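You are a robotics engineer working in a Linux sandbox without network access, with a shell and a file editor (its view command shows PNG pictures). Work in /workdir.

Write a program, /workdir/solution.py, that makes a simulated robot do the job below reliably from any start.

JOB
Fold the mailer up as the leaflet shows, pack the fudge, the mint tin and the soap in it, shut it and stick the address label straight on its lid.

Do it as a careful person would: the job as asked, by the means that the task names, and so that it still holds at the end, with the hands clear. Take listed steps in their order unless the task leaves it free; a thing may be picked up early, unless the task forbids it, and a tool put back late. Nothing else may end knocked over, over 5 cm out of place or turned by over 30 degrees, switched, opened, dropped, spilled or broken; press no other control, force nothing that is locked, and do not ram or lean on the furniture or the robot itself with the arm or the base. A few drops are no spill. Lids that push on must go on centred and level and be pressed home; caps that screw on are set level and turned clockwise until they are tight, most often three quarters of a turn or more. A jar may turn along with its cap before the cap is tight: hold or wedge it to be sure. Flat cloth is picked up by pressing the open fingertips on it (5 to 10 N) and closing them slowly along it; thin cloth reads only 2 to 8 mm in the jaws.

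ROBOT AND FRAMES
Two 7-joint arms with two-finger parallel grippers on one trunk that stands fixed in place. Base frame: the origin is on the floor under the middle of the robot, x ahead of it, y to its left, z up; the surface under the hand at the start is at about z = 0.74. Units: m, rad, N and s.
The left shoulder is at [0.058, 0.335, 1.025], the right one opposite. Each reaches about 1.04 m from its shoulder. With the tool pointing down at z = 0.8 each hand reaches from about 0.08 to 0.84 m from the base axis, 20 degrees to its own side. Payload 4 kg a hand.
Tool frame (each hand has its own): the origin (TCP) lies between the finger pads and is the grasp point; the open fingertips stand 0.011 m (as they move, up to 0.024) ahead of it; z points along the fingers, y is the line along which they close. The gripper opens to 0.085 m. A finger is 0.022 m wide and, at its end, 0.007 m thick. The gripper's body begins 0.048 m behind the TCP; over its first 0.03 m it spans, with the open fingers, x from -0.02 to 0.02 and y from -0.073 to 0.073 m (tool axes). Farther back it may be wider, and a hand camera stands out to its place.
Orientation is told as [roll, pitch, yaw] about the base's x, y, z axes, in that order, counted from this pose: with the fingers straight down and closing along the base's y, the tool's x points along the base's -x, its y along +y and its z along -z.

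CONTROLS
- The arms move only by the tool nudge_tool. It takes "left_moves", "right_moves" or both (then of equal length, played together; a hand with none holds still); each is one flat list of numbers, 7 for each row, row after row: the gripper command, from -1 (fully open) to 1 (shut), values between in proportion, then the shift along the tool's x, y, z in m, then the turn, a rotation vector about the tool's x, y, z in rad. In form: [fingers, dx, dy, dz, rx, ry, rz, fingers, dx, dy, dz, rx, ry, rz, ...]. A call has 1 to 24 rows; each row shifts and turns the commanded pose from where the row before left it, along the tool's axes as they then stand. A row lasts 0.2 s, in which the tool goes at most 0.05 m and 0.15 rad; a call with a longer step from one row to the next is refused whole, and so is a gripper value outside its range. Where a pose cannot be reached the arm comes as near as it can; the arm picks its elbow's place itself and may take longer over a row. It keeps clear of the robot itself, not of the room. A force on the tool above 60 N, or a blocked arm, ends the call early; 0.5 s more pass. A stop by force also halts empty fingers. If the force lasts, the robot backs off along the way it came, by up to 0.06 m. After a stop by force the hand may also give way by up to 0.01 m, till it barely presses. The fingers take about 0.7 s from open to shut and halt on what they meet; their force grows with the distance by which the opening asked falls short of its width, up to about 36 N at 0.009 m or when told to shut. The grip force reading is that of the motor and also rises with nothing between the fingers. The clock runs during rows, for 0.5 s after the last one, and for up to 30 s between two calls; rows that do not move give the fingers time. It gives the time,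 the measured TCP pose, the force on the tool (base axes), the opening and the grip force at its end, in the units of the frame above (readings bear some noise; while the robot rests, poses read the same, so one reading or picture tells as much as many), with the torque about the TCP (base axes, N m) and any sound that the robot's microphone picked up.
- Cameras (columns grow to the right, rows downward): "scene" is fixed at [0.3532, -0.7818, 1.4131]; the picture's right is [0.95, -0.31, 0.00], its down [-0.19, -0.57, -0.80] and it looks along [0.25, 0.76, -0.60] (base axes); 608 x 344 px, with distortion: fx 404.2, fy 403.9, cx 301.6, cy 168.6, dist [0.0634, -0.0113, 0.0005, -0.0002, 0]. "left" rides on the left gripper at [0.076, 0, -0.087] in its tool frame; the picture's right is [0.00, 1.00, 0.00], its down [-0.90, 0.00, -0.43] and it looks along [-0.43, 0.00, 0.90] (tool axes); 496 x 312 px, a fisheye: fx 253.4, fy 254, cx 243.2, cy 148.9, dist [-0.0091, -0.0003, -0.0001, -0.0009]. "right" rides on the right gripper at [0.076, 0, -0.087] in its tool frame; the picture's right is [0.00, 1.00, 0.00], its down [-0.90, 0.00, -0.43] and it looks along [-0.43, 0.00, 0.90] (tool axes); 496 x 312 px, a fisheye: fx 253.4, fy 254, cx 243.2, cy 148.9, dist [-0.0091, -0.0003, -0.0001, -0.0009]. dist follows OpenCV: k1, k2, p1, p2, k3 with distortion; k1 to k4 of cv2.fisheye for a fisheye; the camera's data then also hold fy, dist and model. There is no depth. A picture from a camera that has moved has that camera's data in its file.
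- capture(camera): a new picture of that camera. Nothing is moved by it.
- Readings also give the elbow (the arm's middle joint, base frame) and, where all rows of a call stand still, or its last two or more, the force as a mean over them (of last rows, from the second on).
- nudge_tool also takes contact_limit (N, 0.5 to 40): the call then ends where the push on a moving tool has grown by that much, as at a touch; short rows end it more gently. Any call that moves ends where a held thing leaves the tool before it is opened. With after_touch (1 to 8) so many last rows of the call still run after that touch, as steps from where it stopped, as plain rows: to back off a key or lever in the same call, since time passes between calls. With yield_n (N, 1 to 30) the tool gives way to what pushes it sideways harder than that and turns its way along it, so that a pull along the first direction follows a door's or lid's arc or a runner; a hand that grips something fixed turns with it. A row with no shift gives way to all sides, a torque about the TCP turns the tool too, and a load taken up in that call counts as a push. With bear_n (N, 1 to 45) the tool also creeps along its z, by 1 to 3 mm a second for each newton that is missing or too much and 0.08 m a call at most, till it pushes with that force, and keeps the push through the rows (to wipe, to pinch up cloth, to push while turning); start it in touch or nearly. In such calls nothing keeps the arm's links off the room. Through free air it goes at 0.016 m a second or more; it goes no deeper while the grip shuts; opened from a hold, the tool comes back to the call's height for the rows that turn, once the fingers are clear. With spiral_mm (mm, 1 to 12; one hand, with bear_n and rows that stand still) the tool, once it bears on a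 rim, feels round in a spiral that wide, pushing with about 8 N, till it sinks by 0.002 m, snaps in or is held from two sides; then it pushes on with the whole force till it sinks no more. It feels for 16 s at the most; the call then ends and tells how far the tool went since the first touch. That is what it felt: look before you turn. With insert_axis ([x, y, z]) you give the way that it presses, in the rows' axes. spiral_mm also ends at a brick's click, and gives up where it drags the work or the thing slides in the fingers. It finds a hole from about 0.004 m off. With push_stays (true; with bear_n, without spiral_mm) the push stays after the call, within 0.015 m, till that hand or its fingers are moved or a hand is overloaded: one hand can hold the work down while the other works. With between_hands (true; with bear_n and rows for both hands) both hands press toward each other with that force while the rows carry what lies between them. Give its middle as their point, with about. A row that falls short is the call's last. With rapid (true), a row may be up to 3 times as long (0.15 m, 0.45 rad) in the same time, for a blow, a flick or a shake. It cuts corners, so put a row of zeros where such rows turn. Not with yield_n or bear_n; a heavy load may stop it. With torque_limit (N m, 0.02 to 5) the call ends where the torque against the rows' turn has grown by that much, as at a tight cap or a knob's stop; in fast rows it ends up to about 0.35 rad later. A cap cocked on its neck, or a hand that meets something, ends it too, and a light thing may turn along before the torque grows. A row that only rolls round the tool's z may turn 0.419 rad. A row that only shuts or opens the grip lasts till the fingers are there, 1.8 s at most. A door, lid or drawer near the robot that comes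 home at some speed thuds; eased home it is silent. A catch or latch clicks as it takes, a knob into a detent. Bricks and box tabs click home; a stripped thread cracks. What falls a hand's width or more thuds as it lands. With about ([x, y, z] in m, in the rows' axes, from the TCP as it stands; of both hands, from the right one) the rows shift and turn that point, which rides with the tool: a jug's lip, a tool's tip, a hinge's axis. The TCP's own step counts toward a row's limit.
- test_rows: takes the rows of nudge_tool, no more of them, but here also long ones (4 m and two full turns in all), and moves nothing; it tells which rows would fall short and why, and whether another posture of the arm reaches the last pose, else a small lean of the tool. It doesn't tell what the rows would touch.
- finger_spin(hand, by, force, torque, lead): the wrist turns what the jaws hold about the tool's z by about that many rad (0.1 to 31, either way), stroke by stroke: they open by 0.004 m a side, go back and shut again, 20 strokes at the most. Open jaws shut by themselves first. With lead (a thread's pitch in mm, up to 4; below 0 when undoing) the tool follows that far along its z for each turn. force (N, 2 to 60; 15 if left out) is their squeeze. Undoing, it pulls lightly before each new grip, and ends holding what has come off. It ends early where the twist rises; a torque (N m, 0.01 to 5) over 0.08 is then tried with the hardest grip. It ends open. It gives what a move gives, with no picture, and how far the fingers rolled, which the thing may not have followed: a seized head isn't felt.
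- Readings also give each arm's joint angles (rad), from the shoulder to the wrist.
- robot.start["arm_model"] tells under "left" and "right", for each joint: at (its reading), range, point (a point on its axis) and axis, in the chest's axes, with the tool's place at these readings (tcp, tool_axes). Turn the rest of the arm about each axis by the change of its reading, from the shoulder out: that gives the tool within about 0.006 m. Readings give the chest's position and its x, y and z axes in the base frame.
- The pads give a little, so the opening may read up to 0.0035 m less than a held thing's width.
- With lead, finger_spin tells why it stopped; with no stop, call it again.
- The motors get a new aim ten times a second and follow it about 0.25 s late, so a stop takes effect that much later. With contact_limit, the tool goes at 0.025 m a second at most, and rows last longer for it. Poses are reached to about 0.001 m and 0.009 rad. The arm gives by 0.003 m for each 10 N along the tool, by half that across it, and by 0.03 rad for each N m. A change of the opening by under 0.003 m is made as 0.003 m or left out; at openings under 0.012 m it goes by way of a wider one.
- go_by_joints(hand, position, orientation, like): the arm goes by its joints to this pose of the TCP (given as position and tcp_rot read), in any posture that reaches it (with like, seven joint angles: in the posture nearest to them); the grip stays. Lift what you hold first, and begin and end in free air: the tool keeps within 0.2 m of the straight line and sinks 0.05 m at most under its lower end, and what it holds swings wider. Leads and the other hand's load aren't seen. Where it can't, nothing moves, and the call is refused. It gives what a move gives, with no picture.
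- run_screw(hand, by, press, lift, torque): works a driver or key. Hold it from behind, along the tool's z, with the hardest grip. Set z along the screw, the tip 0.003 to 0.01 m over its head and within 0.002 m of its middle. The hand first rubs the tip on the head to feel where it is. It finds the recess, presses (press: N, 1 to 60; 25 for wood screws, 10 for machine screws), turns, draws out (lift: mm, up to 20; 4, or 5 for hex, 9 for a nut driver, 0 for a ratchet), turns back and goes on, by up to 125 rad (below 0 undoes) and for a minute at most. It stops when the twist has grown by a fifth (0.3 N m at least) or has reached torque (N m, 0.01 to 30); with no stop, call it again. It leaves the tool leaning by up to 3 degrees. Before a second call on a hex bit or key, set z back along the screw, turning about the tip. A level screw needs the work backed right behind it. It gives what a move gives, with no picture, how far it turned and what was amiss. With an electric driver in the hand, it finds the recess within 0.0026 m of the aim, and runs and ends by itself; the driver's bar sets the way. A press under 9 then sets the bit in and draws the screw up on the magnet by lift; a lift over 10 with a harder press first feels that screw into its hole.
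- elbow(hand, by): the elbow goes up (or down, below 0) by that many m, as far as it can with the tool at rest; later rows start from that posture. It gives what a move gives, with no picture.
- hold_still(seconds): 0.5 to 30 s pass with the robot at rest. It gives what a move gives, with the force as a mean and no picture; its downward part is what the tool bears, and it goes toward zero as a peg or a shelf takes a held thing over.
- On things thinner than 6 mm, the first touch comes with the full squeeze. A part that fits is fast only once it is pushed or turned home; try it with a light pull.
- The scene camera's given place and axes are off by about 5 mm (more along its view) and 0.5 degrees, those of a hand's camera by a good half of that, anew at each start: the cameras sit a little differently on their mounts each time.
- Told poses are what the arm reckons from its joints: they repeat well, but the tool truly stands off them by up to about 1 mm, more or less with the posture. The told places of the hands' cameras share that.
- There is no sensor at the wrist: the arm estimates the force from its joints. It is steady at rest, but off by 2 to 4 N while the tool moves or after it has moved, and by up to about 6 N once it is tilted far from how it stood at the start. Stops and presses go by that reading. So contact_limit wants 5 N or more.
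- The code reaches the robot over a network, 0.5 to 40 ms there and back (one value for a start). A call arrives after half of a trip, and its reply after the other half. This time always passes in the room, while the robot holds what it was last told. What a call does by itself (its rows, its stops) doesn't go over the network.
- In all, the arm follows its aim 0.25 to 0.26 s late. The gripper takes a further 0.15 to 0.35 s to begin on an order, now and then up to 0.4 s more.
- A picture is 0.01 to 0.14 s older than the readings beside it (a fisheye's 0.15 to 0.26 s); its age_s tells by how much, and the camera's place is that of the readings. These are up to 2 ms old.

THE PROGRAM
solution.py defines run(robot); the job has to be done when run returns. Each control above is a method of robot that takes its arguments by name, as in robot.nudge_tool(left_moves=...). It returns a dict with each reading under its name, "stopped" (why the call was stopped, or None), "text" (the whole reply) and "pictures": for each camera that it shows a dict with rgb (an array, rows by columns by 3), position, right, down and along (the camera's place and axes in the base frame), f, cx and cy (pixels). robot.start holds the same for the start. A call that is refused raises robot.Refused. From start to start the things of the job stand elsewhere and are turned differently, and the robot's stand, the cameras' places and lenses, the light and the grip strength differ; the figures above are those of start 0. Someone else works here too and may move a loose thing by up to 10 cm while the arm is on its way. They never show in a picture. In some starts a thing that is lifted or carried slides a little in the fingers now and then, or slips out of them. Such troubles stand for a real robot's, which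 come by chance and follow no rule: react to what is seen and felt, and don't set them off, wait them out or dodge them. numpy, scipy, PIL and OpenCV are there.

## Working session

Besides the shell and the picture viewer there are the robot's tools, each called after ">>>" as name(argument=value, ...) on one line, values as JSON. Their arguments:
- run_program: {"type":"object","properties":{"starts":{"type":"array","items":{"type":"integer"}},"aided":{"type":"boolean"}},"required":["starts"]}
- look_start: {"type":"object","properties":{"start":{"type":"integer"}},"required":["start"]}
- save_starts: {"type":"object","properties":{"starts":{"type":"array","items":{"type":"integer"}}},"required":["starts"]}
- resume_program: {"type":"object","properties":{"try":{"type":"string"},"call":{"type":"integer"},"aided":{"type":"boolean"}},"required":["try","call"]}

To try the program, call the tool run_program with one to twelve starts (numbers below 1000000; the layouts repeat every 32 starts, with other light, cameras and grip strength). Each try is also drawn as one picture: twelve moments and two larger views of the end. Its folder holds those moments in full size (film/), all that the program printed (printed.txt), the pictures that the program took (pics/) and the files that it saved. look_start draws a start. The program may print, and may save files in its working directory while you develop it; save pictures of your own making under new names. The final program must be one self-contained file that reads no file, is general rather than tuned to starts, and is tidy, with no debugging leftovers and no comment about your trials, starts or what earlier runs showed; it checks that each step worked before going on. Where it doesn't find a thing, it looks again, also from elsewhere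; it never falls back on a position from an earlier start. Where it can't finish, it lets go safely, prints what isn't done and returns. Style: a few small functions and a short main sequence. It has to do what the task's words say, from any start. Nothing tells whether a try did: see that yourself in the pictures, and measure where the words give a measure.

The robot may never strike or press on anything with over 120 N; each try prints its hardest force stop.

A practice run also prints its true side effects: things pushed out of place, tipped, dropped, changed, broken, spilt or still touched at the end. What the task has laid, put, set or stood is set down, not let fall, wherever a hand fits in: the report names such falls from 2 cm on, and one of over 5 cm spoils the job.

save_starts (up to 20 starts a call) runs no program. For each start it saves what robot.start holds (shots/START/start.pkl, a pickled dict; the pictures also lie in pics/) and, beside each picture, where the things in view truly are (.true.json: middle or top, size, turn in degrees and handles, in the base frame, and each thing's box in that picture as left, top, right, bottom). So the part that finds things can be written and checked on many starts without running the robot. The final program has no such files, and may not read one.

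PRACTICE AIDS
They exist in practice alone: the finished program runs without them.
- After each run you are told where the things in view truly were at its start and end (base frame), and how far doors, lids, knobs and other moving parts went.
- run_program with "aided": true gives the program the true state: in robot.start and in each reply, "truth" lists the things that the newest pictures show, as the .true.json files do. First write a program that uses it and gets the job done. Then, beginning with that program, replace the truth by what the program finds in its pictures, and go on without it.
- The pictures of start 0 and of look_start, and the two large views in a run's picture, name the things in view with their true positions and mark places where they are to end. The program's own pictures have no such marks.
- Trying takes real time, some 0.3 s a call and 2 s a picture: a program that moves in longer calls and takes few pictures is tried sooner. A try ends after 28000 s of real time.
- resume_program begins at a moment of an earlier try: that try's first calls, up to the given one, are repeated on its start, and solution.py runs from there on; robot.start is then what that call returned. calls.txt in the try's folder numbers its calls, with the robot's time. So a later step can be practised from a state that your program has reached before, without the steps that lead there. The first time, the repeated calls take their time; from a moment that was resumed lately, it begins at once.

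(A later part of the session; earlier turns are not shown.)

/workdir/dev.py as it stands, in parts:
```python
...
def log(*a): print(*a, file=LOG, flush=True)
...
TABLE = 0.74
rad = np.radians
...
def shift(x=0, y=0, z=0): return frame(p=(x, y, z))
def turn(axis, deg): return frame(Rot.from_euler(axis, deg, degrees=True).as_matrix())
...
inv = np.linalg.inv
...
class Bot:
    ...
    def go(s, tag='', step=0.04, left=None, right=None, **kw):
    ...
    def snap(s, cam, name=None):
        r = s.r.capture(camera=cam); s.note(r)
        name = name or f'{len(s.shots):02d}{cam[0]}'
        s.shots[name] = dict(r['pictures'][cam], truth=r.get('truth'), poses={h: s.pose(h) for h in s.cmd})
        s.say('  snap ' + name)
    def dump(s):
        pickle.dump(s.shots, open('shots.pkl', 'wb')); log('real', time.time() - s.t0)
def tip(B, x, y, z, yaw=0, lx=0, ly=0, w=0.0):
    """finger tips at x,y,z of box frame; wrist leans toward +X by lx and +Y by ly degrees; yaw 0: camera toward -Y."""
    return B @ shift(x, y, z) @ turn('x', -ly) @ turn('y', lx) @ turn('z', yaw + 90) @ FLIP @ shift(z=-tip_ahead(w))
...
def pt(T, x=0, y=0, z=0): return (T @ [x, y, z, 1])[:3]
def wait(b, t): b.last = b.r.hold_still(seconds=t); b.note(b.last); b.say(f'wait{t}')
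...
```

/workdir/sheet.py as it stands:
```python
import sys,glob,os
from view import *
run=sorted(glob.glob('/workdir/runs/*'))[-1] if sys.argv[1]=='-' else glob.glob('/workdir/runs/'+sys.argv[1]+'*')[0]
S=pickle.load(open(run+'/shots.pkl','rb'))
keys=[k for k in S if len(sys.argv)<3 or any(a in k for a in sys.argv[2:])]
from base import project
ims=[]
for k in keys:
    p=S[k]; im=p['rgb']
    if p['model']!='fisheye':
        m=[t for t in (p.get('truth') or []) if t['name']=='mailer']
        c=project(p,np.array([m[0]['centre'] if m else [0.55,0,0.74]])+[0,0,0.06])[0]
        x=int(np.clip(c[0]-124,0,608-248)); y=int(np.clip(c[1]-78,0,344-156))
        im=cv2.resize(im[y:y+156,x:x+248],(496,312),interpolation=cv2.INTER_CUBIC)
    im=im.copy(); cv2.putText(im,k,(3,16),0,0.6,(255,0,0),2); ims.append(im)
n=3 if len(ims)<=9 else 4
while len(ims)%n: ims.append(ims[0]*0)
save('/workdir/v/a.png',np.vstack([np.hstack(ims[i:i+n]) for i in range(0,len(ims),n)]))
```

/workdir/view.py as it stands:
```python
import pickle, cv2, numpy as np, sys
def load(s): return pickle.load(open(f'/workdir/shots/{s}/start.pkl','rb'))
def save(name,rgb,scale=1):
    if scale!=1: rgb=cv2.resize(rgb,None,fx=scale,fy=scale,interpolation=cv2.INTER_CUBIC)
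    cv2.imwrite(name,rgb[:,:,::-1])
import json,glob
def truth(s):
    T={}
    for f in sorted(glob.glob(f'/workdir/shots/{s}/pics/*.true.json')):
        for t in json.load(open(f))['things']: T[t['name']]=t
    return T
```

>>> resume_program(try="045_start15", call=286, aided=true)

```text
start 15: the program ran to its end; ended at 603 s after 18 calls; force stops 0; side effects: none; picture: runs/046_start15/film.png
truly, at the start (base frame, m): mailer middle [0.496, 0.001, 0.741], turned -93.0 degrees; fudge middle [0.788, 0.176, 0.748], turned -34.0 degrees; mailer inside top [0.5, 0.0, 0.743], turned -93.0 degrees; mint tin middle [0.607, 0.335, 0.748], turned -76.0 degrees; soap middle [0.72, 0.339, 0.748], turned -93.0 degrees; address label middle [0.537, -0.445, 0.816], turned -80.0 degrees; mailer left inner wall middle [0.507, 0.209, 0.741], turned to 0.0 degrees (shut 90.0, open 0.0); mailer left wall top middle [0.505, 0.171, 0.741], turned to 0.0 degrees (shut 90.0, open 0.0); mailer left outer wall middle [0.503, 0.133, 0.741], turned to -0.0 degrees (shut 90.0, open 0.0); mailer left back ear middle [0.594, 0.117, 0.741], turned to 0.0 degrees (shut 90.0, open 0.0); mailer left front ear middle [0.41, 0.126, 0.741], turned to -0.0 degrees (shut 90.0, open 0.0); mailer right front ear middle [0.398, -0.116, 0.741], turned to -0.0 degrees (shut 90.0, open 0.0); mailer right outer wall middle [0.49, -0.132, 0.741], turned to -0.0 degrees (shut 90.0, open 0.0); mailer right wall top middle [0.488, -0.17, 0.741], turned to 0.0 degrees (shut 90.0, open 0.0); mailer right inner wall middle [0.486, -0.207, 0.741], turned to 0.0 degrees (shut 90.0, open 0.0); mailer left lid wing middle [0.687, 0.104, 0.741], turned to 0.0 degrees (shut 90.0,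 open 0.0)
truly, at the end (base frame, m): mailer middle [0.519, 0.015, 0.741], turned -95.0 degrees; fudge middle [0.788, 0.176, 0.748], turned -34.0 degrees; mailer inside top [0.523, 0.015, 0.743], turned -95.0 degrees; mint tin middle [0.607, 0.335, 0.748], turned -76.0 degrees; soap middle [0.72, 0.339, 0.748], turned -93.0 degrees; address label middle [0.537, -0.445, 0.816], turned -80.0 degrees; label feeder middle [0.57, -0.439, 0.777], turned -80.0 degrees; mailer left wall top middle [0.528, 0.11, 0.811], turned to 90.3 degrees (shut 90.0, open 0.0); mailer left outer wall middle [0.528, 0.113, 0.776], turned to 89.6 degrees (shut 90.0, open 0.0); mailer left lid wing middle [0.528, 0.102, 0.782], turned to 89.2 degrees (shut 90.0, open 0.0); mailer left inner wall middle [0.527, 0.106, 0.777], turned to 89.1 degrees (shut 90.0, open 0.0); mailer lid middle [0.52, 0.015, 0.808], turned to 91.2 degrees (shut 90.0, open 0.0); mailer front wall middle [0.46, 0.02, 0.776], turned to 89.3 degrees (shut 90.0, open 0.0); mailer tuck flap middle [0.463, 0.02, 0.775], turned to 88.4 degrees (shut 90.0, open 0.0); mailer back wall middle [0.577, 0.01, 0.776], turned to 91.1 degrees (shut 90.0, open 0.0); mailer right wall top middle [0.511, -0.08, 0.811], turned to 86.7 degrees (shut 90.0, open 0.0)
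truly, parts that move: mailer left inner wall turns from 90 (shut) to 0 (open) degrees: 0 at the start, 0 to 89.1 on the way, 89.1 at the end; mailer left wall top turns from 90 (shut) to 0 (open) degrees: 0 at the start, 0 to 90.5 on the way, 90.3 at the end; mailer left outer wall turns from 90 (shut) to 0 (open) degrees: -0 at the start, -0 to 89.6 on the way, 89.6 at the end; mailer left back ear turns from 90 (shut) to 0 (open) degrees: 0 at the start, 0 to 89.5 on the way, 89.5 at the end; mailer left front ear turns from 90 (shut) to 0 (open) degrees: -0 at the start, -0 to 89.5 on the way, 89.5 at the end; mailer right front ear turns from 90 (shut) to 0 (open) degrees: -0 at the start, -0 to -0 on the way, -0 at the end; mailer right outer wall turns from 90 (shut) to 0 (open) degrees: -0 at the start, -0 to 90.3 on the way, 89.6 at the end; mailer right wall top turns from 90 (shut) to 0 (open) degrees: 0 at the start, 0 to 86.8 on the way, 86.7 at the end
```

```bash
cd /workdir && ./lg; python3 - <<'E'
from view import *
import glob
S=pickle.load(open(sorted(glob.glob('runs/*'))[-1]+'/shots.pkl','rb'))
I=[S[k]['rgb'] for k in list(S)[1:5]]
save('v/a.png',np.vstack([np.hstack(I[:2]),np.hstack(I[2:])]),1.7)
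E
```

```text
  snap 00s t564 | (0.519, 0.015, -95.0, 0) F=89 Li=89 Lid=91 Lt=90 Lw=89 Ri=93 Ro=90 Rt=87 Rw=91 T=88
wait0.5 t576 Lbe=90 Lfe=90 Lo=90
  snap 01r t576 B=91
wait0.5 t579
  snap 02r t579
wait0.5 t584
  snap 03r t584
wait0.5 t593
  snap 04r t593
real 24.196101665496826
```

View /workdir/v/a.png

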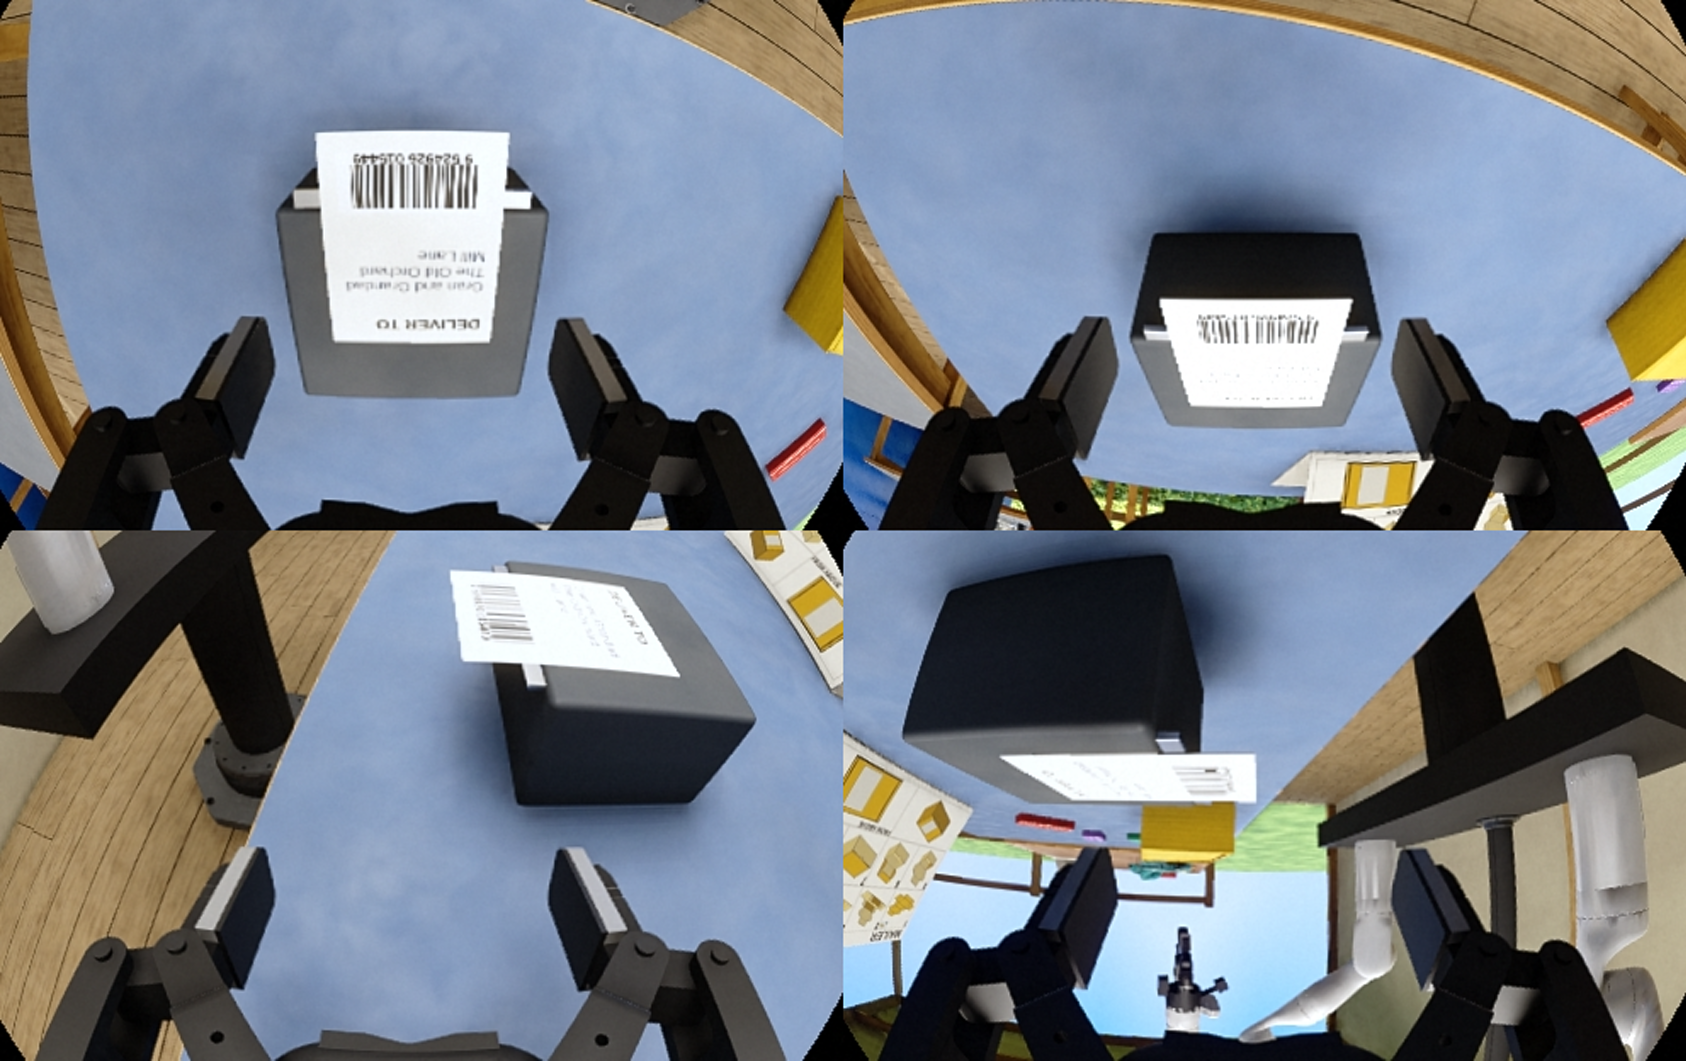

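```bash
cd /workdir && cat > e8.py <<'E'
def lab(b):
    t = b.seen.get('address label'); f = b.seen.get('label feeder')
    log('    ', t and {k: t[k] for k in ('centre', 'size', 'yaw', 'tilt', 'foot_top_z')}, f and (f['centre'], f['yaw']))
def run(robot):
    b = Bot(robot); b.snap('right')
    B = shift(0.519, 0.015, TABLE) @ turn('z', -95)
    t = b.tr['address label']; L = shift(*t['centre'][:2], TABLE) @ turn('z', t['yaw'])
    G = lambda y=0, z=0, lean=40: tip(L, 0, -0.037 + y, 0.0758 + z, -90, 0, -lean)
    b.go('', left=[0.085, tip(B, 0, -0.03, 0.2, 0), tip(L, -0.17, -0.03, 0.15, -45, -30, 15)], right=[0.03, tip(L, 0, -0.06, 0.15, -90), G() @ shift(z=-0.05)])
    b.go('at', right=[G()], step=0.01); b.snap('left'); b.snap('right'); lab(b)
    b.go('grip', right=[0.0]); b.snap('left'); b.snap('right'); lab(b)
    b.go('up', right=[G(0, 0.01)], step=0.005); b.snap('left'); lab(b)
    b.go('up', right=[G(0.005, 0.03)], step=0.005); b.snap('left'); lab(b)
    b.go('up', right=[G(0.02, 0.06)], step=0.005); b.snap('left'); lab(b)
    b.go('up', right=[G(0.03, 0.11)], step=0.005); b.snap('left'); b.snap('right'); lab(b)
    b.snap('scene')
    b.dump()
E
./mk st1.py e8.py; tail -1 runs/046_start15/calls.txt
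```

```text
304 602.7 s nudge_tool
```

>>> resume_program(try="046_start15", call=304, aided=true)

```text
start 15: the program ran to its end; ended at 619 s after 18 calls; force stops 0; side effects: post label is still touched; picture: runs/047_start15/film.png
truly, at the start (base frame, m): mailer middle [0.496, 0.001, 0.741], turned -93.0 degrees; fudge middle [0.788, 0.176, 0.748], turned -34.0 degrees; mailer inside top [0.5, 0.0, 0.743], turned -93.0 degrees; mint tin middle [0.607, 0.335, 0.748], turned -76.0 degrees; soap middle [0.72, 0.339, 0.748], turned -93.0 degrees; address label middle [0.537, -0.445, 0.816], turned -80.0 degrees; mailer left inner wall middle [0.507, 0.209, 0.741], turned to 0.0 degrees (shut 90.0, open 0.0); mailer left wall top middle [0.505, 0.171, 0.741], turned to 0.0 degrees (shut 90.0, open 0.0); mailer left outer wall middle [0.503, 0.133, 0.741], turned to -0.0 degrees (shut 90.0, open 0.0); mailer left back ear middle [0.594, 0.117, 0.741], turned to 0.0 degrees (shut 90.0, open 0.0); mailer left front ear middle [0.41, 0.126, 0.741], turned to -0.0 degrees (shut 90.0, open 0.0); mailer right front ear middle [0.398, -0.116, 0.741], turned to -0.0 degrees (shut 90.0, open 0.0); mailer right outer wall middle [0.49, -0.132, 0.741], turned to -0.0 degrees (shut 90.0, open 0.0); mailer right wall top middle [0.488, -0.17, 0.741], turned to 0.0 degrees (shut 90.0, open 0.0); mailer right inner wall middle [0.486, -0.207, 0.741], turned to 0.0 degrees (shut 90.0, open 0.0); mailer left lid wing middle [0.687, 0.104, 0.741], turned to 0.0 degrees (shut 90.0, open 0.0)
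truly, at the end (base frame, m): fudge middle [0.788, 0.176, 0.748], turned -34.0 degrees; mint tin middle [0.607, 0.335, 0.748], turned -76.0 degrees; soap middle [0.72, 0.339, 0.748], turned -93.0 degrees; address label middle [0.549, -0.442, 0.893], turned -80.0 degrees; label feeder middle [0.57, -0.439, 0.777], turned -80.0 degrees; mailer right wall top middle [0.511, -0.08, 0.811], turned to 86.7 degrees (shut 90.0, open 0.0); mailer right outer wall middle [0.511, -0.083, 0.776], turned to 89.6 degrees (shut 90.0, open 0.0); mailer lid middle [0.52, 0.015, 0.808], turned to 91.2 degrees (shut 90.0, open 0.0); mailer front wall middle [0.46, 0.02, 0.776], turned to 89.3 degrees (shut 90.0, open 0.0); mailer left wall top middle [0.528, 0.11, 0.811], turned to 90.3 degrees (shut 90.0, open 0.0)
truly, parts that move: mailer left inner wall turns from 90 (shut) to 0 (open) degrees: 0 at the start, 0 to 89.1 on the way, 89.1 at the end; mailer left wall top turns from 90 (shut) to 0 (open) degrees: 0 at the start, 0 to 90.3 on the way, 90.3 at the end; mailer left outer wall turns from 90 (shut) to 0 (open) degrees: -0 at the start, -0 to 89.6 on the way, 89.6 at the end; mailer left back ear turns from 90 (shut) to 0 (open) degrees: 0 at the start, 0 to 0 on the way, 0 at the end; mailer left front ear turns from 90 (shut) to 0 (open) degrees: -0 at the start, -0 to -0 on the way, -0 at the end; mailer right front ear turns from 90 (shut) to 0 (open) degrees: -0 at the start, -0 to -0 on the way, -0 at the end; mailer right outer wall turns from 90 (shut) to 0 (open) degrees: -0 at the start, -0 to 89.6 on the way, 89.6 at the end; mailer right wall top turns from 90 (shut) to 0 (open) degrees: 0 at the start, 0 to 86.7 on the way, 86.7 at the end
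```

```bash
cd /workdir && ./lg; python3 sheet.py -
```

```text
  snap 00r t603 B=91 F=89 Li=89 Lid=91 Lo=90 Lt=90 Ri=93 Ro=90 Rt=87 Rw=91 T=88
at t610 r:e-0.3,-0.1,-0.1 F-3,1,0 w30
  snap 01l t610
  snap 02r t610
     {'centre': [0.537, -0.445, 0.816], 'size': [0.076, 0.1, 0.0], 'yaw': -80.0, 'tilt': 0, 'foot_top_z': [0.815, 0.816]} ([0.57, -0.439, 0.777], -80.0)
grip t611 r:e-1.9,-0.5,3.6 F-7,-1,7 w6
  snap 03l t611
  snap 04r t611
     {'centre': [0.537, -0.445, 0.816], 'size': [0.076, 0.1, 0.0], 'yaw': -80.0, 'tilt': 0, 'foot_top_z': [0.815, 0.816]} ([0.57, -0.439, 0.777], -80.0)
up t612 r:e1.8,0.5,1.8 F1,1,2 w2
  snap 05l t612
     {'centre': [0.537, -0.445, 0.816], 'size': [0.076, 0.1, 0.0], 'yaw': -80.0, 'tilt': 0, 'foot_top_z': [0.815, 0.816]} ([0.57, -0.439, 0.777], -80.0)
up t614 r:e-0.3,-0.4,0.2 F-2,-0,-1 w0
  snap 06l t614
     {'centre': [0.534, -0.445, 0.823], 'size': [0.076, 0.1, 0.0], 'yaw': -80.0, 'tilt': 22, 'foot_top_z': [0.803, 0.842]} ([0.57, -0.439, 0.777], -80.0)
up t616 r:e-0.0,-0.1,-0.4 F-3,-0,-1 w0
  snap 07l t616
     {'centre': [0.545, -0.443, 0.846], 'size': [0.076, 0.1, 0.0], 'yaw': -80.0, 'tilt': 49, 'foot_top_z': [0.808, 0.884]} ([0.57, -0.439, 0.777], -80.0)
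up t618 r:e-0.6,-0.1,-0.1 F-4,-1,-1 w0
  snap 08l t618
  snap 09r t618
     {'centre': [0.549, -0.442, 0.893], 'size': [0.076, 0.1, 0.0], 'yaw': -80.0, 'tilt': 68, 'foot_top_z': [0.847, 0.939]} ([0.57, -0.439, 0.777], -80.0)
  snap 10s t618
real 19.627978563308716
```

View /workdir/v/a.png

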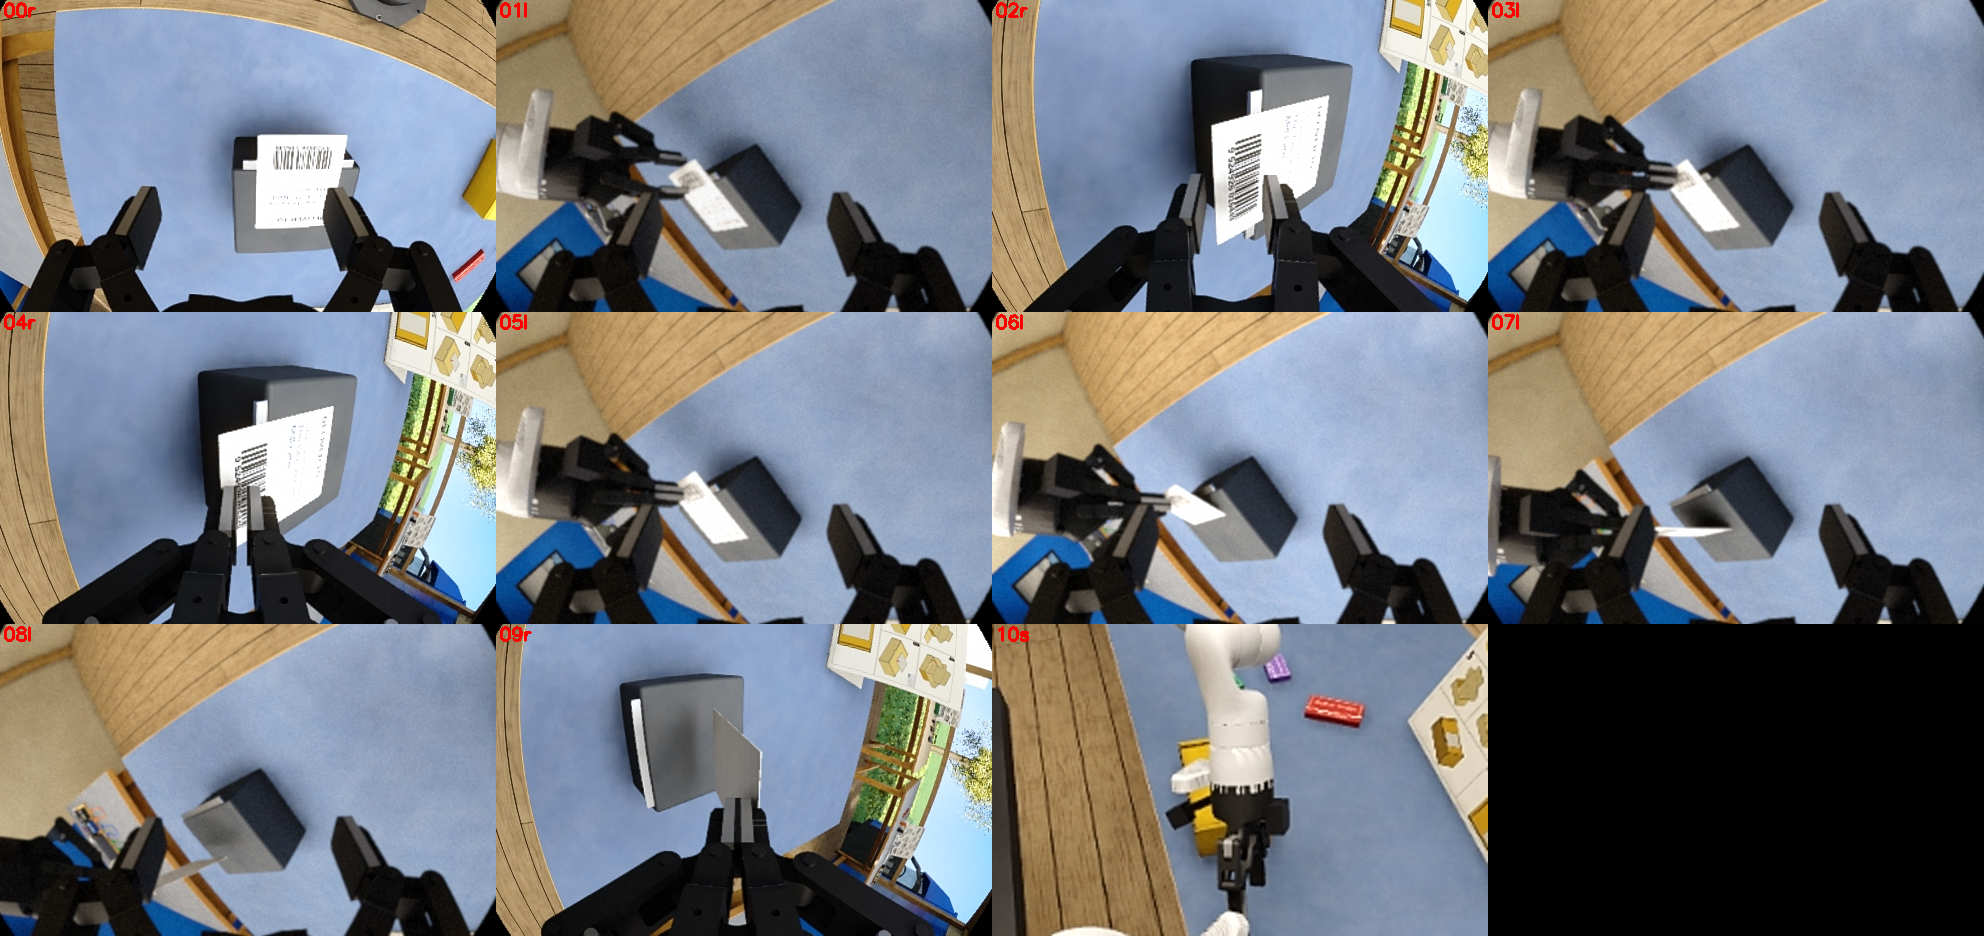

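```bash
cd /workdir && cat > e8.py <<'E'
def lab(b):
    t = b.seen.get('address label')
    if t: log('    ', np.round(pt(inv(BB), *t['centre']) * 1000), t['yaw'], t['tilt'], t['foot_top_z'])
BB = shift(0.519, 0.015, TABLE) @ turn('z', -95)
def run(robot):
    b = Bot(robot); B = BB; b.w['right'] = 0
    G = lambda y=0, z=0, lean=40: tip(B, 0.02, -0.037 + y, 0.0715 + z, -90, 0, -lean)
    b.go('', left=[tip(B, -0.1, 0, 0.2, 0, -20), tip(B, -0.12, 0, 0.15, -40, -30), tip(B, -0.13, 0, 0.11, 0, -65)])
    b.go('over', right=[G(0.05, 0.12)]); b.snap('left'); b.snap('right'); lab(b)
    A = lambda a, lean: G(0.087 - 0.087 * np.cos(rad(a)), 0.087 * np.sin(rad(a)), lean)
    for a, lean in ((65, 40), (50, 45), (35, 50), (20, 50), (8, 50)):
        b.go(f'a{a}', right=[A(a, lean)], step=0.01); b.snap('left'); lab(b)
    b.snap('right')
    b.go('open', right=[0.012, A(8, 50) @ shift(y=0.006)]); b.snap('left'); lab(b)
    b.go('away', right=[G(-0.03, 0.012, 50) @ shift(y=0.006)], step=0.005); b.snap('left'); lab(b)
    b.go('away', right=[G(-0.04, 0.08, 30)]); b.snap('left'); b.snap('right'); lab(b)
    b.dump()
E
./mk st1.py e8.py; tail -1 runs/047_start15/calls.txt;  python3 - <<'E'
from view import *
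import glob
S=pickle.load(open(sorted(glob.glob('runs/*'))[-1]+'/shots.pkl','rb'))
I=[S[k]['rgb'][y:y+130,x:x+170] for k,x,y in (('04r',170,120),('03l',130,120),('05l',130,120),('06l',120,120),('07l',120,140),('09r',160,70))]
save('v/b.png',np.vstack([np.hstack(I[:3]),np.hstack(I[3:])]),3)
E
```

```text
322 618.6 s capture
```

View /workdir/v/b.png

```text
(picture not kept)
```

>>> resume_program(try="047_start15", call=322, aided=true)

```text
start 15: the program ran to its end; ended at 645 s after 22 calls; force stops 0; side effects: post label is still touched; picture: runs/048_start15/film.png
truly, at the start (base frame, m): mailer middle [0.496, 0.001, 0.741], turned -93.0 degrees; fudge middle [0.788, 0.176, 0.748], turned -34.0 degrees; mailer inside top [0.5, 0.0, 0.743], turned -93.0 degrees; mint tin middle [0.607, 0.335, 0.748], turned -76.0 degrees; soap middle [0.72, 0.339, 0.748], turned -93.0 degrees; address label middle [0.537, -0.445, 0.816], turned -80.0 degrees; mailer left inner wall middle [0.507, 0.209, 0.741], turned to 0.0 degrees (shut 90.0, open 0.0); mailer left wall top middle [0.505, 0.171, 0.741], turned to 0.0 degrees (shut 90.0, open 0.0); mailer left outer wall middle [0.503, 0.133, 0.741], turned to -0.0 degrees (shut 90.0, open 0.0); mailer left back ear middle [0.594, 0.117, 0.741], turned to 0.0 degrees (shut 90.0, open 0.0); mailer left front ear middle [0.41, 0.126, 0.741], turned to -0.0 degrees (shut 90.0, open 0.0); mailer right front ear middle [0.398, -0.116, 0.741], turned to -0.0 degrees (shut 90.0, open 0.0); mailer right outer wall middle [0.49, -0.132, 0.741], turned to -0.0 degrees (shut 90.0, open 0.0); mailer right wall top middle [0.488, -0.17, 0.741], turned to 0.0 degrees (shut 90.0, open 0.0); mailer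 right inner wall middle [0.486, -0.207, 0.741], turned to 0.0 degrees (shut 90.0, open 0.0); mailer left lid wing middle [0.687, 0.104, 0.741], turned to 0.0 degrees (shut 90.0, open 0.0)
truly, at the end (base frame, m): fudge middle [0.788, 0.176, 0.748], turned -34.0 degrees; mint tin middle [0.607, 0.335, 0.748], turned -76.0 degrees; soap middle [0.72, 0.339, 0.748], turned -93.0 degrees; address label middle [0.456, -0.004, 0.856], turned -107.0 degrees; mailer left wall top middle [0.528, 0.11, 0.811], turned to 90.3 degrees (shut 90.0, open 0.0); mailer left outer wall middle [0.528, 0.113, 0.776], turned to 89.6 degrees (shut 90.0, open 0.0); mailer left lid wing middle [0.528, 0.102, 0.783], turned to 89.2 degrees (shut 90.0, open 0.0); mailer left inner wall middle [0.527, 0.106, 0.777], turned to 89.1 degrees (shut 90.0, open 0.0); mailer lid middle [0.52, 0.015, 0.808], turned to 91.1 degrees (shut 90.0, open 0.0); mailer front wall middle [0.46, 0.02, 0.776], turned to 89.3 degrees (shut 90.0, open 0.0); mailer tuck flap middle [0.463, 0.02, 0.775], turned to 88.6 degrees (shut 90.0, open 0.0); mailer right wall top middle [0.511, -0.08, 0.811], turned to 86.7 degrees (shut 90.0, open 0.0); mailer right inner wall middle [0.511, -0.076, 0.777], turned to 92.7 degrees (shut 90.0, open 0.0); mailer right outer wall middle [0.511, -0.083, 0.776], turned to 89.6 degrees (shut 90.0, open 0.0); mailer back wall middle [0.577, 0.01, 0.776], turned to 91.1 degrees (shut 90.0, open 0.0)
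truly, parts that move: mailer left inner wall turns from 90 (shut) to 0 (open) degrees: 0 at the start, 0 to 89.1 on the way, 89.1 at the end; mailer left wall top turns from 90 (shut) to 0 (open) degrees: 0 at the start, 0 to 90.3 on the way, 90.3 at the end; mailer left outer wall turns from 90 (shut) to 0 (open) degrees: -0 at the start, -0 to 89.6 on the way, 89.6 at the end; mailer left back ear turns from 90 (shut) to 0 (open) degrees: 0 at the start, 0 to 0 on the way, 0 at the end; mailer left front ear turns from 90 (shut) to 0 (open) degrees: -0 at the start, -0 to 89.5 on the way, 89.5 at the end; mailer right front ear turns from 90 (shut) to 0 (open) degrees: -0 at the start, -0 to -0 on the way, -0 at the end; mailer right outer wall turns from 90 (shut) to 0 (open) degrees: -0 at the start, -0 to 89.6 on the way, 89.6 at the end; mailer right wall top turns from 90 (shut) to 0 (open) degrees: 0 at the start, 0 to 86.7 on the way, 86.7 at the end
```

```bash
cd /workdir && ./lg | grep -v snap; python3 sheet.py -
```

```text
over t629 r:e-0.4,-1.2,1.1 F-2,-0,-1 w0 B=91 F=89 Lid=91 Lo=90 Lt=90 Lw=89 Ri=93 Ro=90 Rt=87 T=88
     [ 20.  34. 159.] -95.0 68 [0.852, 0.946]
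a65 t631 r:e-0.4,0.9,1.8 F-3,-1,0 w0
     [ 18.  34. 119.] -95.0 68 [0.813, 0.906]
a50 t634 r:e-0.3,0.7,1.9 F-2,-0,1 w0
     [ 19.  20. 110.] -94.0 55 [0.809, 0.891]
a35 t637 r:e-0.7,0.6,1.7 F-3,-1,0 w0
     [19.  9. 98.] -95.0 39 [0.806, 0.87]
a20 t638 r:e-1.0,1.1,1.8 F-2,-1,0 w0
     [18. -0. 81.] -95.0 25 [0.8, 0.843]
a8 t639 r:e-1.0,0.9,1.4 F-2,-0,0 w0
     [19. -2. 70.] -95.0 1 [0.809, 0.812]
open t641 r:e-1.1,1.2,1.7 F-3,1,-1 w12
     [19.  1. 73.] -95.0 9 [0.805, 0.822]
away t643 r:e-0.9,1.4,2.1 F-2,-2,-0 w12
     [ 22. -29.  73.] -98.0 12 [0.803, 0.823]
away t645 r:e-0.6,0.7,1.9 F-2,-1,-1 w12
     [ 24. -61. 116.] -107.0 64 [0.81, 0.901]
real 41.82713055610657
```

View /workdir/v/a.png

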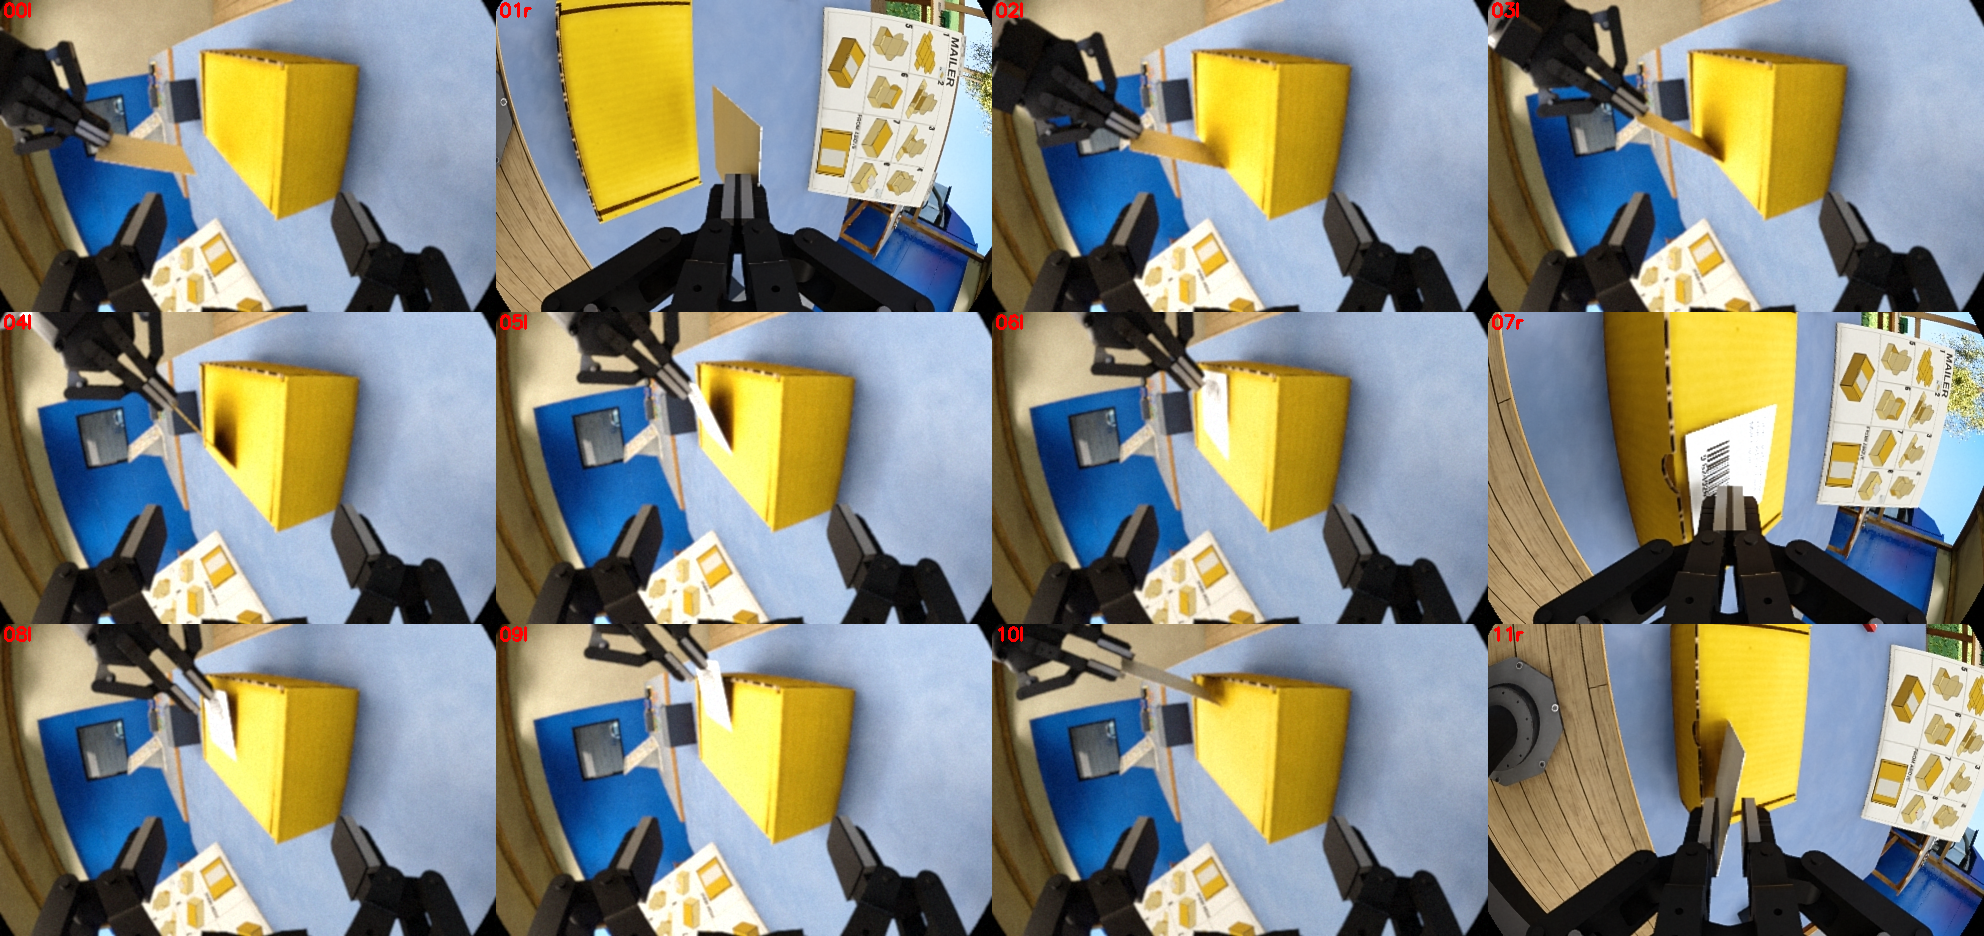

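```bash
cd /workdir && cat > e8.py <<'E'
def lab(b):
    t = b.seen.get('address label')
    if t: log('    ', np.round(pt(inv(BB), *t['centre']) * 1000), t['yaw'], t['tilt'], t['foot_top_z'])
BB = shift(0.519, 0.015, TABLE) @ turn('z', -95)
def run(robot):
    b = Bot(robot); B = BB; b.w['right'] = 0
    G = lambda y=0, z=0, lean=40: tip(B, 0.02, -0.034 + y, 0.0715 + z, -90, 0, -lean)
    P = lambda y, z, w=0.04: tip(B, 0.02, y, 0.0715 + z, 180, 0, 5, w=w)
    b.go('', left=[0.04, tip(B, -0.1, 0, 0.2, 0), tip(B, -0.2, 0, 0.2, 90), tip(B, -0.2, 0.03, 0.15, 180)])
    b.go('over', right=[G(0.05, 0.12)]); lab(b)
    A = lambda a, lean: G(0.087 - 0.087 * np.cos(rad(a)), 0.087 * np.sin(rad(a)), lean)
    b.go('laid', right=[A(a, lean) for a, lean in ((65, 40), (50, 45), (35, 50), (20, 50), (7, 50))], step=0.01); lab(b)
    b.go('', left=[P(0.02, 0.04), P(0.02, 0.008)])
    for z in (0, -0.004, -0.008, -0.012): b.go(f'p{z}', left=[P(0.02, z)]); lab(b)
    b.snap('right'); b.snap('left')
    b.go('open', right=[0.012, A(7, 50) @ shift(y=0.006)]); b.snap('right'); lab(b)
    b.go('away', right=[G(-0.03, 0.025, 50) @ shift(y=0.006)], step=0.005); b.snap('right'); lab(b)
    b.go('away', right=[G(-0.05, 0.08, 40), tip(B, 0.15, -0.08, 0.12, -45, 30, -20), tip(B, 0.13, -0.03, 0.09, 0, 75)]); b.snap('right'); lab(b)
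    b.go('', left=[P(0.02, 0.02)]); b.snap('right'); lab(b)
    for y in (-0.01, -0.036):
        b.go('', left=[P(y, 0.025), P(y, 0.005)]); b.go('p', step=0.005, left=[P(y, -0.012)]); lab(b); b.go('', left=[P(y, 0.025)])
    b.go('', left=[P(0, 0.1)]); wait(b, 3); b.snap('right'); b.snap('left'); lab(b)
    b.dump()
E
./mk st1.py e8.py; python3 mock.py 0.519 0.015 -95
```

```text
'open' run:372  HANDS 13 box-link
time 35.39999999999995
```

>>> resume_program(try="047_start15", call=322, aided=true)

```text
start 15: the program ran to its end; ended at 667 s after 32 calls; force stops 0; side effects: none; picture: runs/049_start15/film.png
truly, at the start (base frame, m): mailer middle [0.496, 0.001, 0.741], turned -93.0 degrees; fudge middle [0.788, 0.176, 0.748], turned -34.0 degrees; mailer inside top [0.5, 0.0, 0.743], turned -93.0 degrees; mint tin middle [0.607, 0.335, 0.748], turned -76.0 degrees; soap middle [0.72, 0.339, 0.748], turned -93.0 degrees; address label middle [0.537, -0.445, 0.816], turned -80.0 degrees; mailer left inner wall middle [0.507, 0.209, 0.741], turned to 0.0 degrees (shut 90.0, open 0.0); mailer left wall top middle [0.505, 0.171, 0.741], turned to 0.0 degrees (shut 90.0, open 0.0); mailer left outer wall middle [0.503, 0.133, 0.741], turned to -0.0 degrees (shut 90.0, open 0.0); mailer left back ear middle [0.594, 0.117, 0.741], turned to 0.0 degrees (shut 90.0, open 0.0); mailer left front ear middle [0.41, 0.126, 0.741], turned to -0.0 degrees (shut 90.0, open 0.0); mailer right front ear middle [0.398, -0.116, 0.741], turned to -0.0 degrees (shut 90.0, open 0.0); mailer right outer wall middle [0.49, -0.132, 0.741], turned to -0.0 degrees (shut 90.0, open 0.0); mailer right wall top middle [0.488, -0.17, 0.741], turned to 0.0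 degrees (shut 90.0, open 0.0); mailer right inner wall middle [0.486, -0.207, 0.741], turned to 0.0 degrees (shut 90.0, open 0.0); mailer left lid wing middle [0.687, 0.104, 0.741], turned to 0.0 degrees (shut 90.0, open 0.0)
truly, at the end (base frame, m): fudge middle [0.788, 0.176, 0.748], turned -34.0 degrees; mint tin middle [0.607, 0.335, 0.748], turned -76.0 degrees; soap middle [0.72, 0.339, 0.748], turned -93.0 degrees; address label middle [0.519, -0.004, 0.811], turned -94.0 degrees; mailer right wall top middle [0.512, -0.08, 0.811], turned to 86.7 degrees (shut 90.0, open 0.0); mailer right outer wall middle [0.511, -0.084, 0.776], turned to 89.6 degrees (shut 90.0, open 0.0); mailer right lid wing middle [0.513, -0.072, 0.784], turned to 90.6 degrees (shut 90.0, open 0.0); mailer right inner wall middle [0.512, -0.077, 0.777], turned to 92.7 degrees (shut 90.0, open 0.0); mailer lid middle [0.521, 0.014, 0.809], turned to 90.3 degrees (shut 90.0, open 0.0); mailer front wall middle [0.461, 0.02, 0.776], turned to 89.4 degrees (shut 90.0, open 0.0); mailer left wall top middle [0.528, 0.109, 0.811], turned to 90.3 degrees (shut 90.0, open 0.0); mailer back wall middle [0.578, 0.009, 0.776], turned to 90.8 degrees (shut 90.0, open 0.0); mailer left lid wing middle [0.529, 0.101, 0.784], turned to 89.2 degrees (shut 90.0, open 0.0); mailer left inner wall middle [0.528, 0.105, 0.777], turned to 89.1 degrees (shut 90.0, open 0.0); mailer left outer wall middle [0.529, 0.113, 0.776], turned to 89.6 degrees (shut 90.0, open 0.0); label feeder middle [0.57, -0.439, 0.777], turned -80.0 degrees
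truly, parts that move: mailer left inner wall turns from 90 (shut) to 0 (open) degrees: 0 at the start, 0 to 89.1 on the way, 89.1 at the end; mailer left wall top turns from 90 (shut) to 0 (open) degrees: 0 at the start, 0 to 90.3 on the way, 90.3 at the end; mailer left outer wall turns from 90 (shut) to 0 (open) degrees: -0 at the start, -0 to 89.6 on the way, 89.6 at the end; mailer left back ear turns from 90 (shut) to 0 (open) degrees: 0 at the start, 0 to 0 on the way, 0 at the end; mailer left front ear turns from 90 (shut) to 0 (open) degrees: -0 at the start, -0 to 89.5 on the way, 89.5 at the end; mailer right front ear turns from 90 (shut) to 0 (open) degrees: -0 at the start, -0 to -0 on the way, -0 at the end; mailer right outer wall turns from 90 (shut) to 0 (open) degrees: -0 at the start, -0 to 89.6 on the way, 89.6 at the end; mailer right wall top turns from 90 (shut) to 0 (open) degrees: 0 at the start, 0 to 86.7 on the way, 86.7 at the end
```

```bash
cd /workdir && ./lg ; python3 sheet.py -
```

```text
over t632 r:e-0.6,0.7,1.3 F-4,-0,0 w0 F=89 Lid=91 Lt=90 Ro=90 Rt=87
     [ 19.  36. 160.] -95.0 69 [0.853, 0.947]
laid t639 r:e-1.1,1.1,1.5 F-3,-0,3 w0
     [19.  1. 70.] -94.0 2 [0.807, 0.813]
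p0 t642 l:e0.3,-0.8,0.5 F-2,-0,3 w41
     [19.  1. 70.] -95.0 2 [0.808, 0.812]
p-0.004 t642 l:e0.4,-1.0,4.2 F-3,1,8 w41
     [19.  2. 70.] -95.0 2 [0.808, 0.812]
p-0.008 t643 l:e0.4,-1.4,7.9 F-5,2,14 w42
     [19.  2. 70.] -94.0 2 [0.808, 0.812]
p-0.012 t644 l:e0.4,-1.5,11.7 F-7,2,19 w42
     [19.  2. 70.] -94.0 2 [0.808, 0.812]
  snap 00r t644 B=91 Lfe=90 Li=89 Lo=90 Lw=89 Ri=93 T=88
  snap 01l t644 Rw=91
open t645 r:e-1.3,0.3,1.4 F-4,-1,-1 w12
  snap 02r t645
     [19.  2. 70.] -94.0 1 [0.809, 0.812]
away t647 r:e-1.1,0.7,1.6 F-2,-1,-1 w12
  snap 03r t647
     [19.  2. 70.] -94.0 1 [0.809, 0.811]
away t653 r:e-1.2,0.5,1.2 F-0,-2,1 w12
  snap 04r t653
     [19.  2. 70.] -94.0 2 [0.808, 0.812]
   >> stopped in row 1 (left hand): the held thing left the tool; the commanded pose is now the measured one
  snap 05r t654 Lid=90
     [19.  2. 71.] -94.0 1 [0.81, 0.812]
p t657 l:e0.2,-0.9,10.5 F-4,2,20 w42 Lid=92
     [19.  2. 70.] -94.0 2 [0.808, 0.812]
   >> stopped in row 1 (left hand): the held thing left the tool; the commanded pose is now the measured one
p t660 l:e-0.3,-0.8,9.5 F-4,3,17 w42
     [19.  2. 70.] -94.0 2 [0.808, 0.812]
   >> stopped in row 1 (left hand): the held thing left the tool; the commanded pose is now the measured one
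wait3 t667 Lid=90
  snap 06r t667
  snap 07l t667
     [19.  2. 71.] -94.0 1 [0.81, 0.812]
real 62.73604345321655
```

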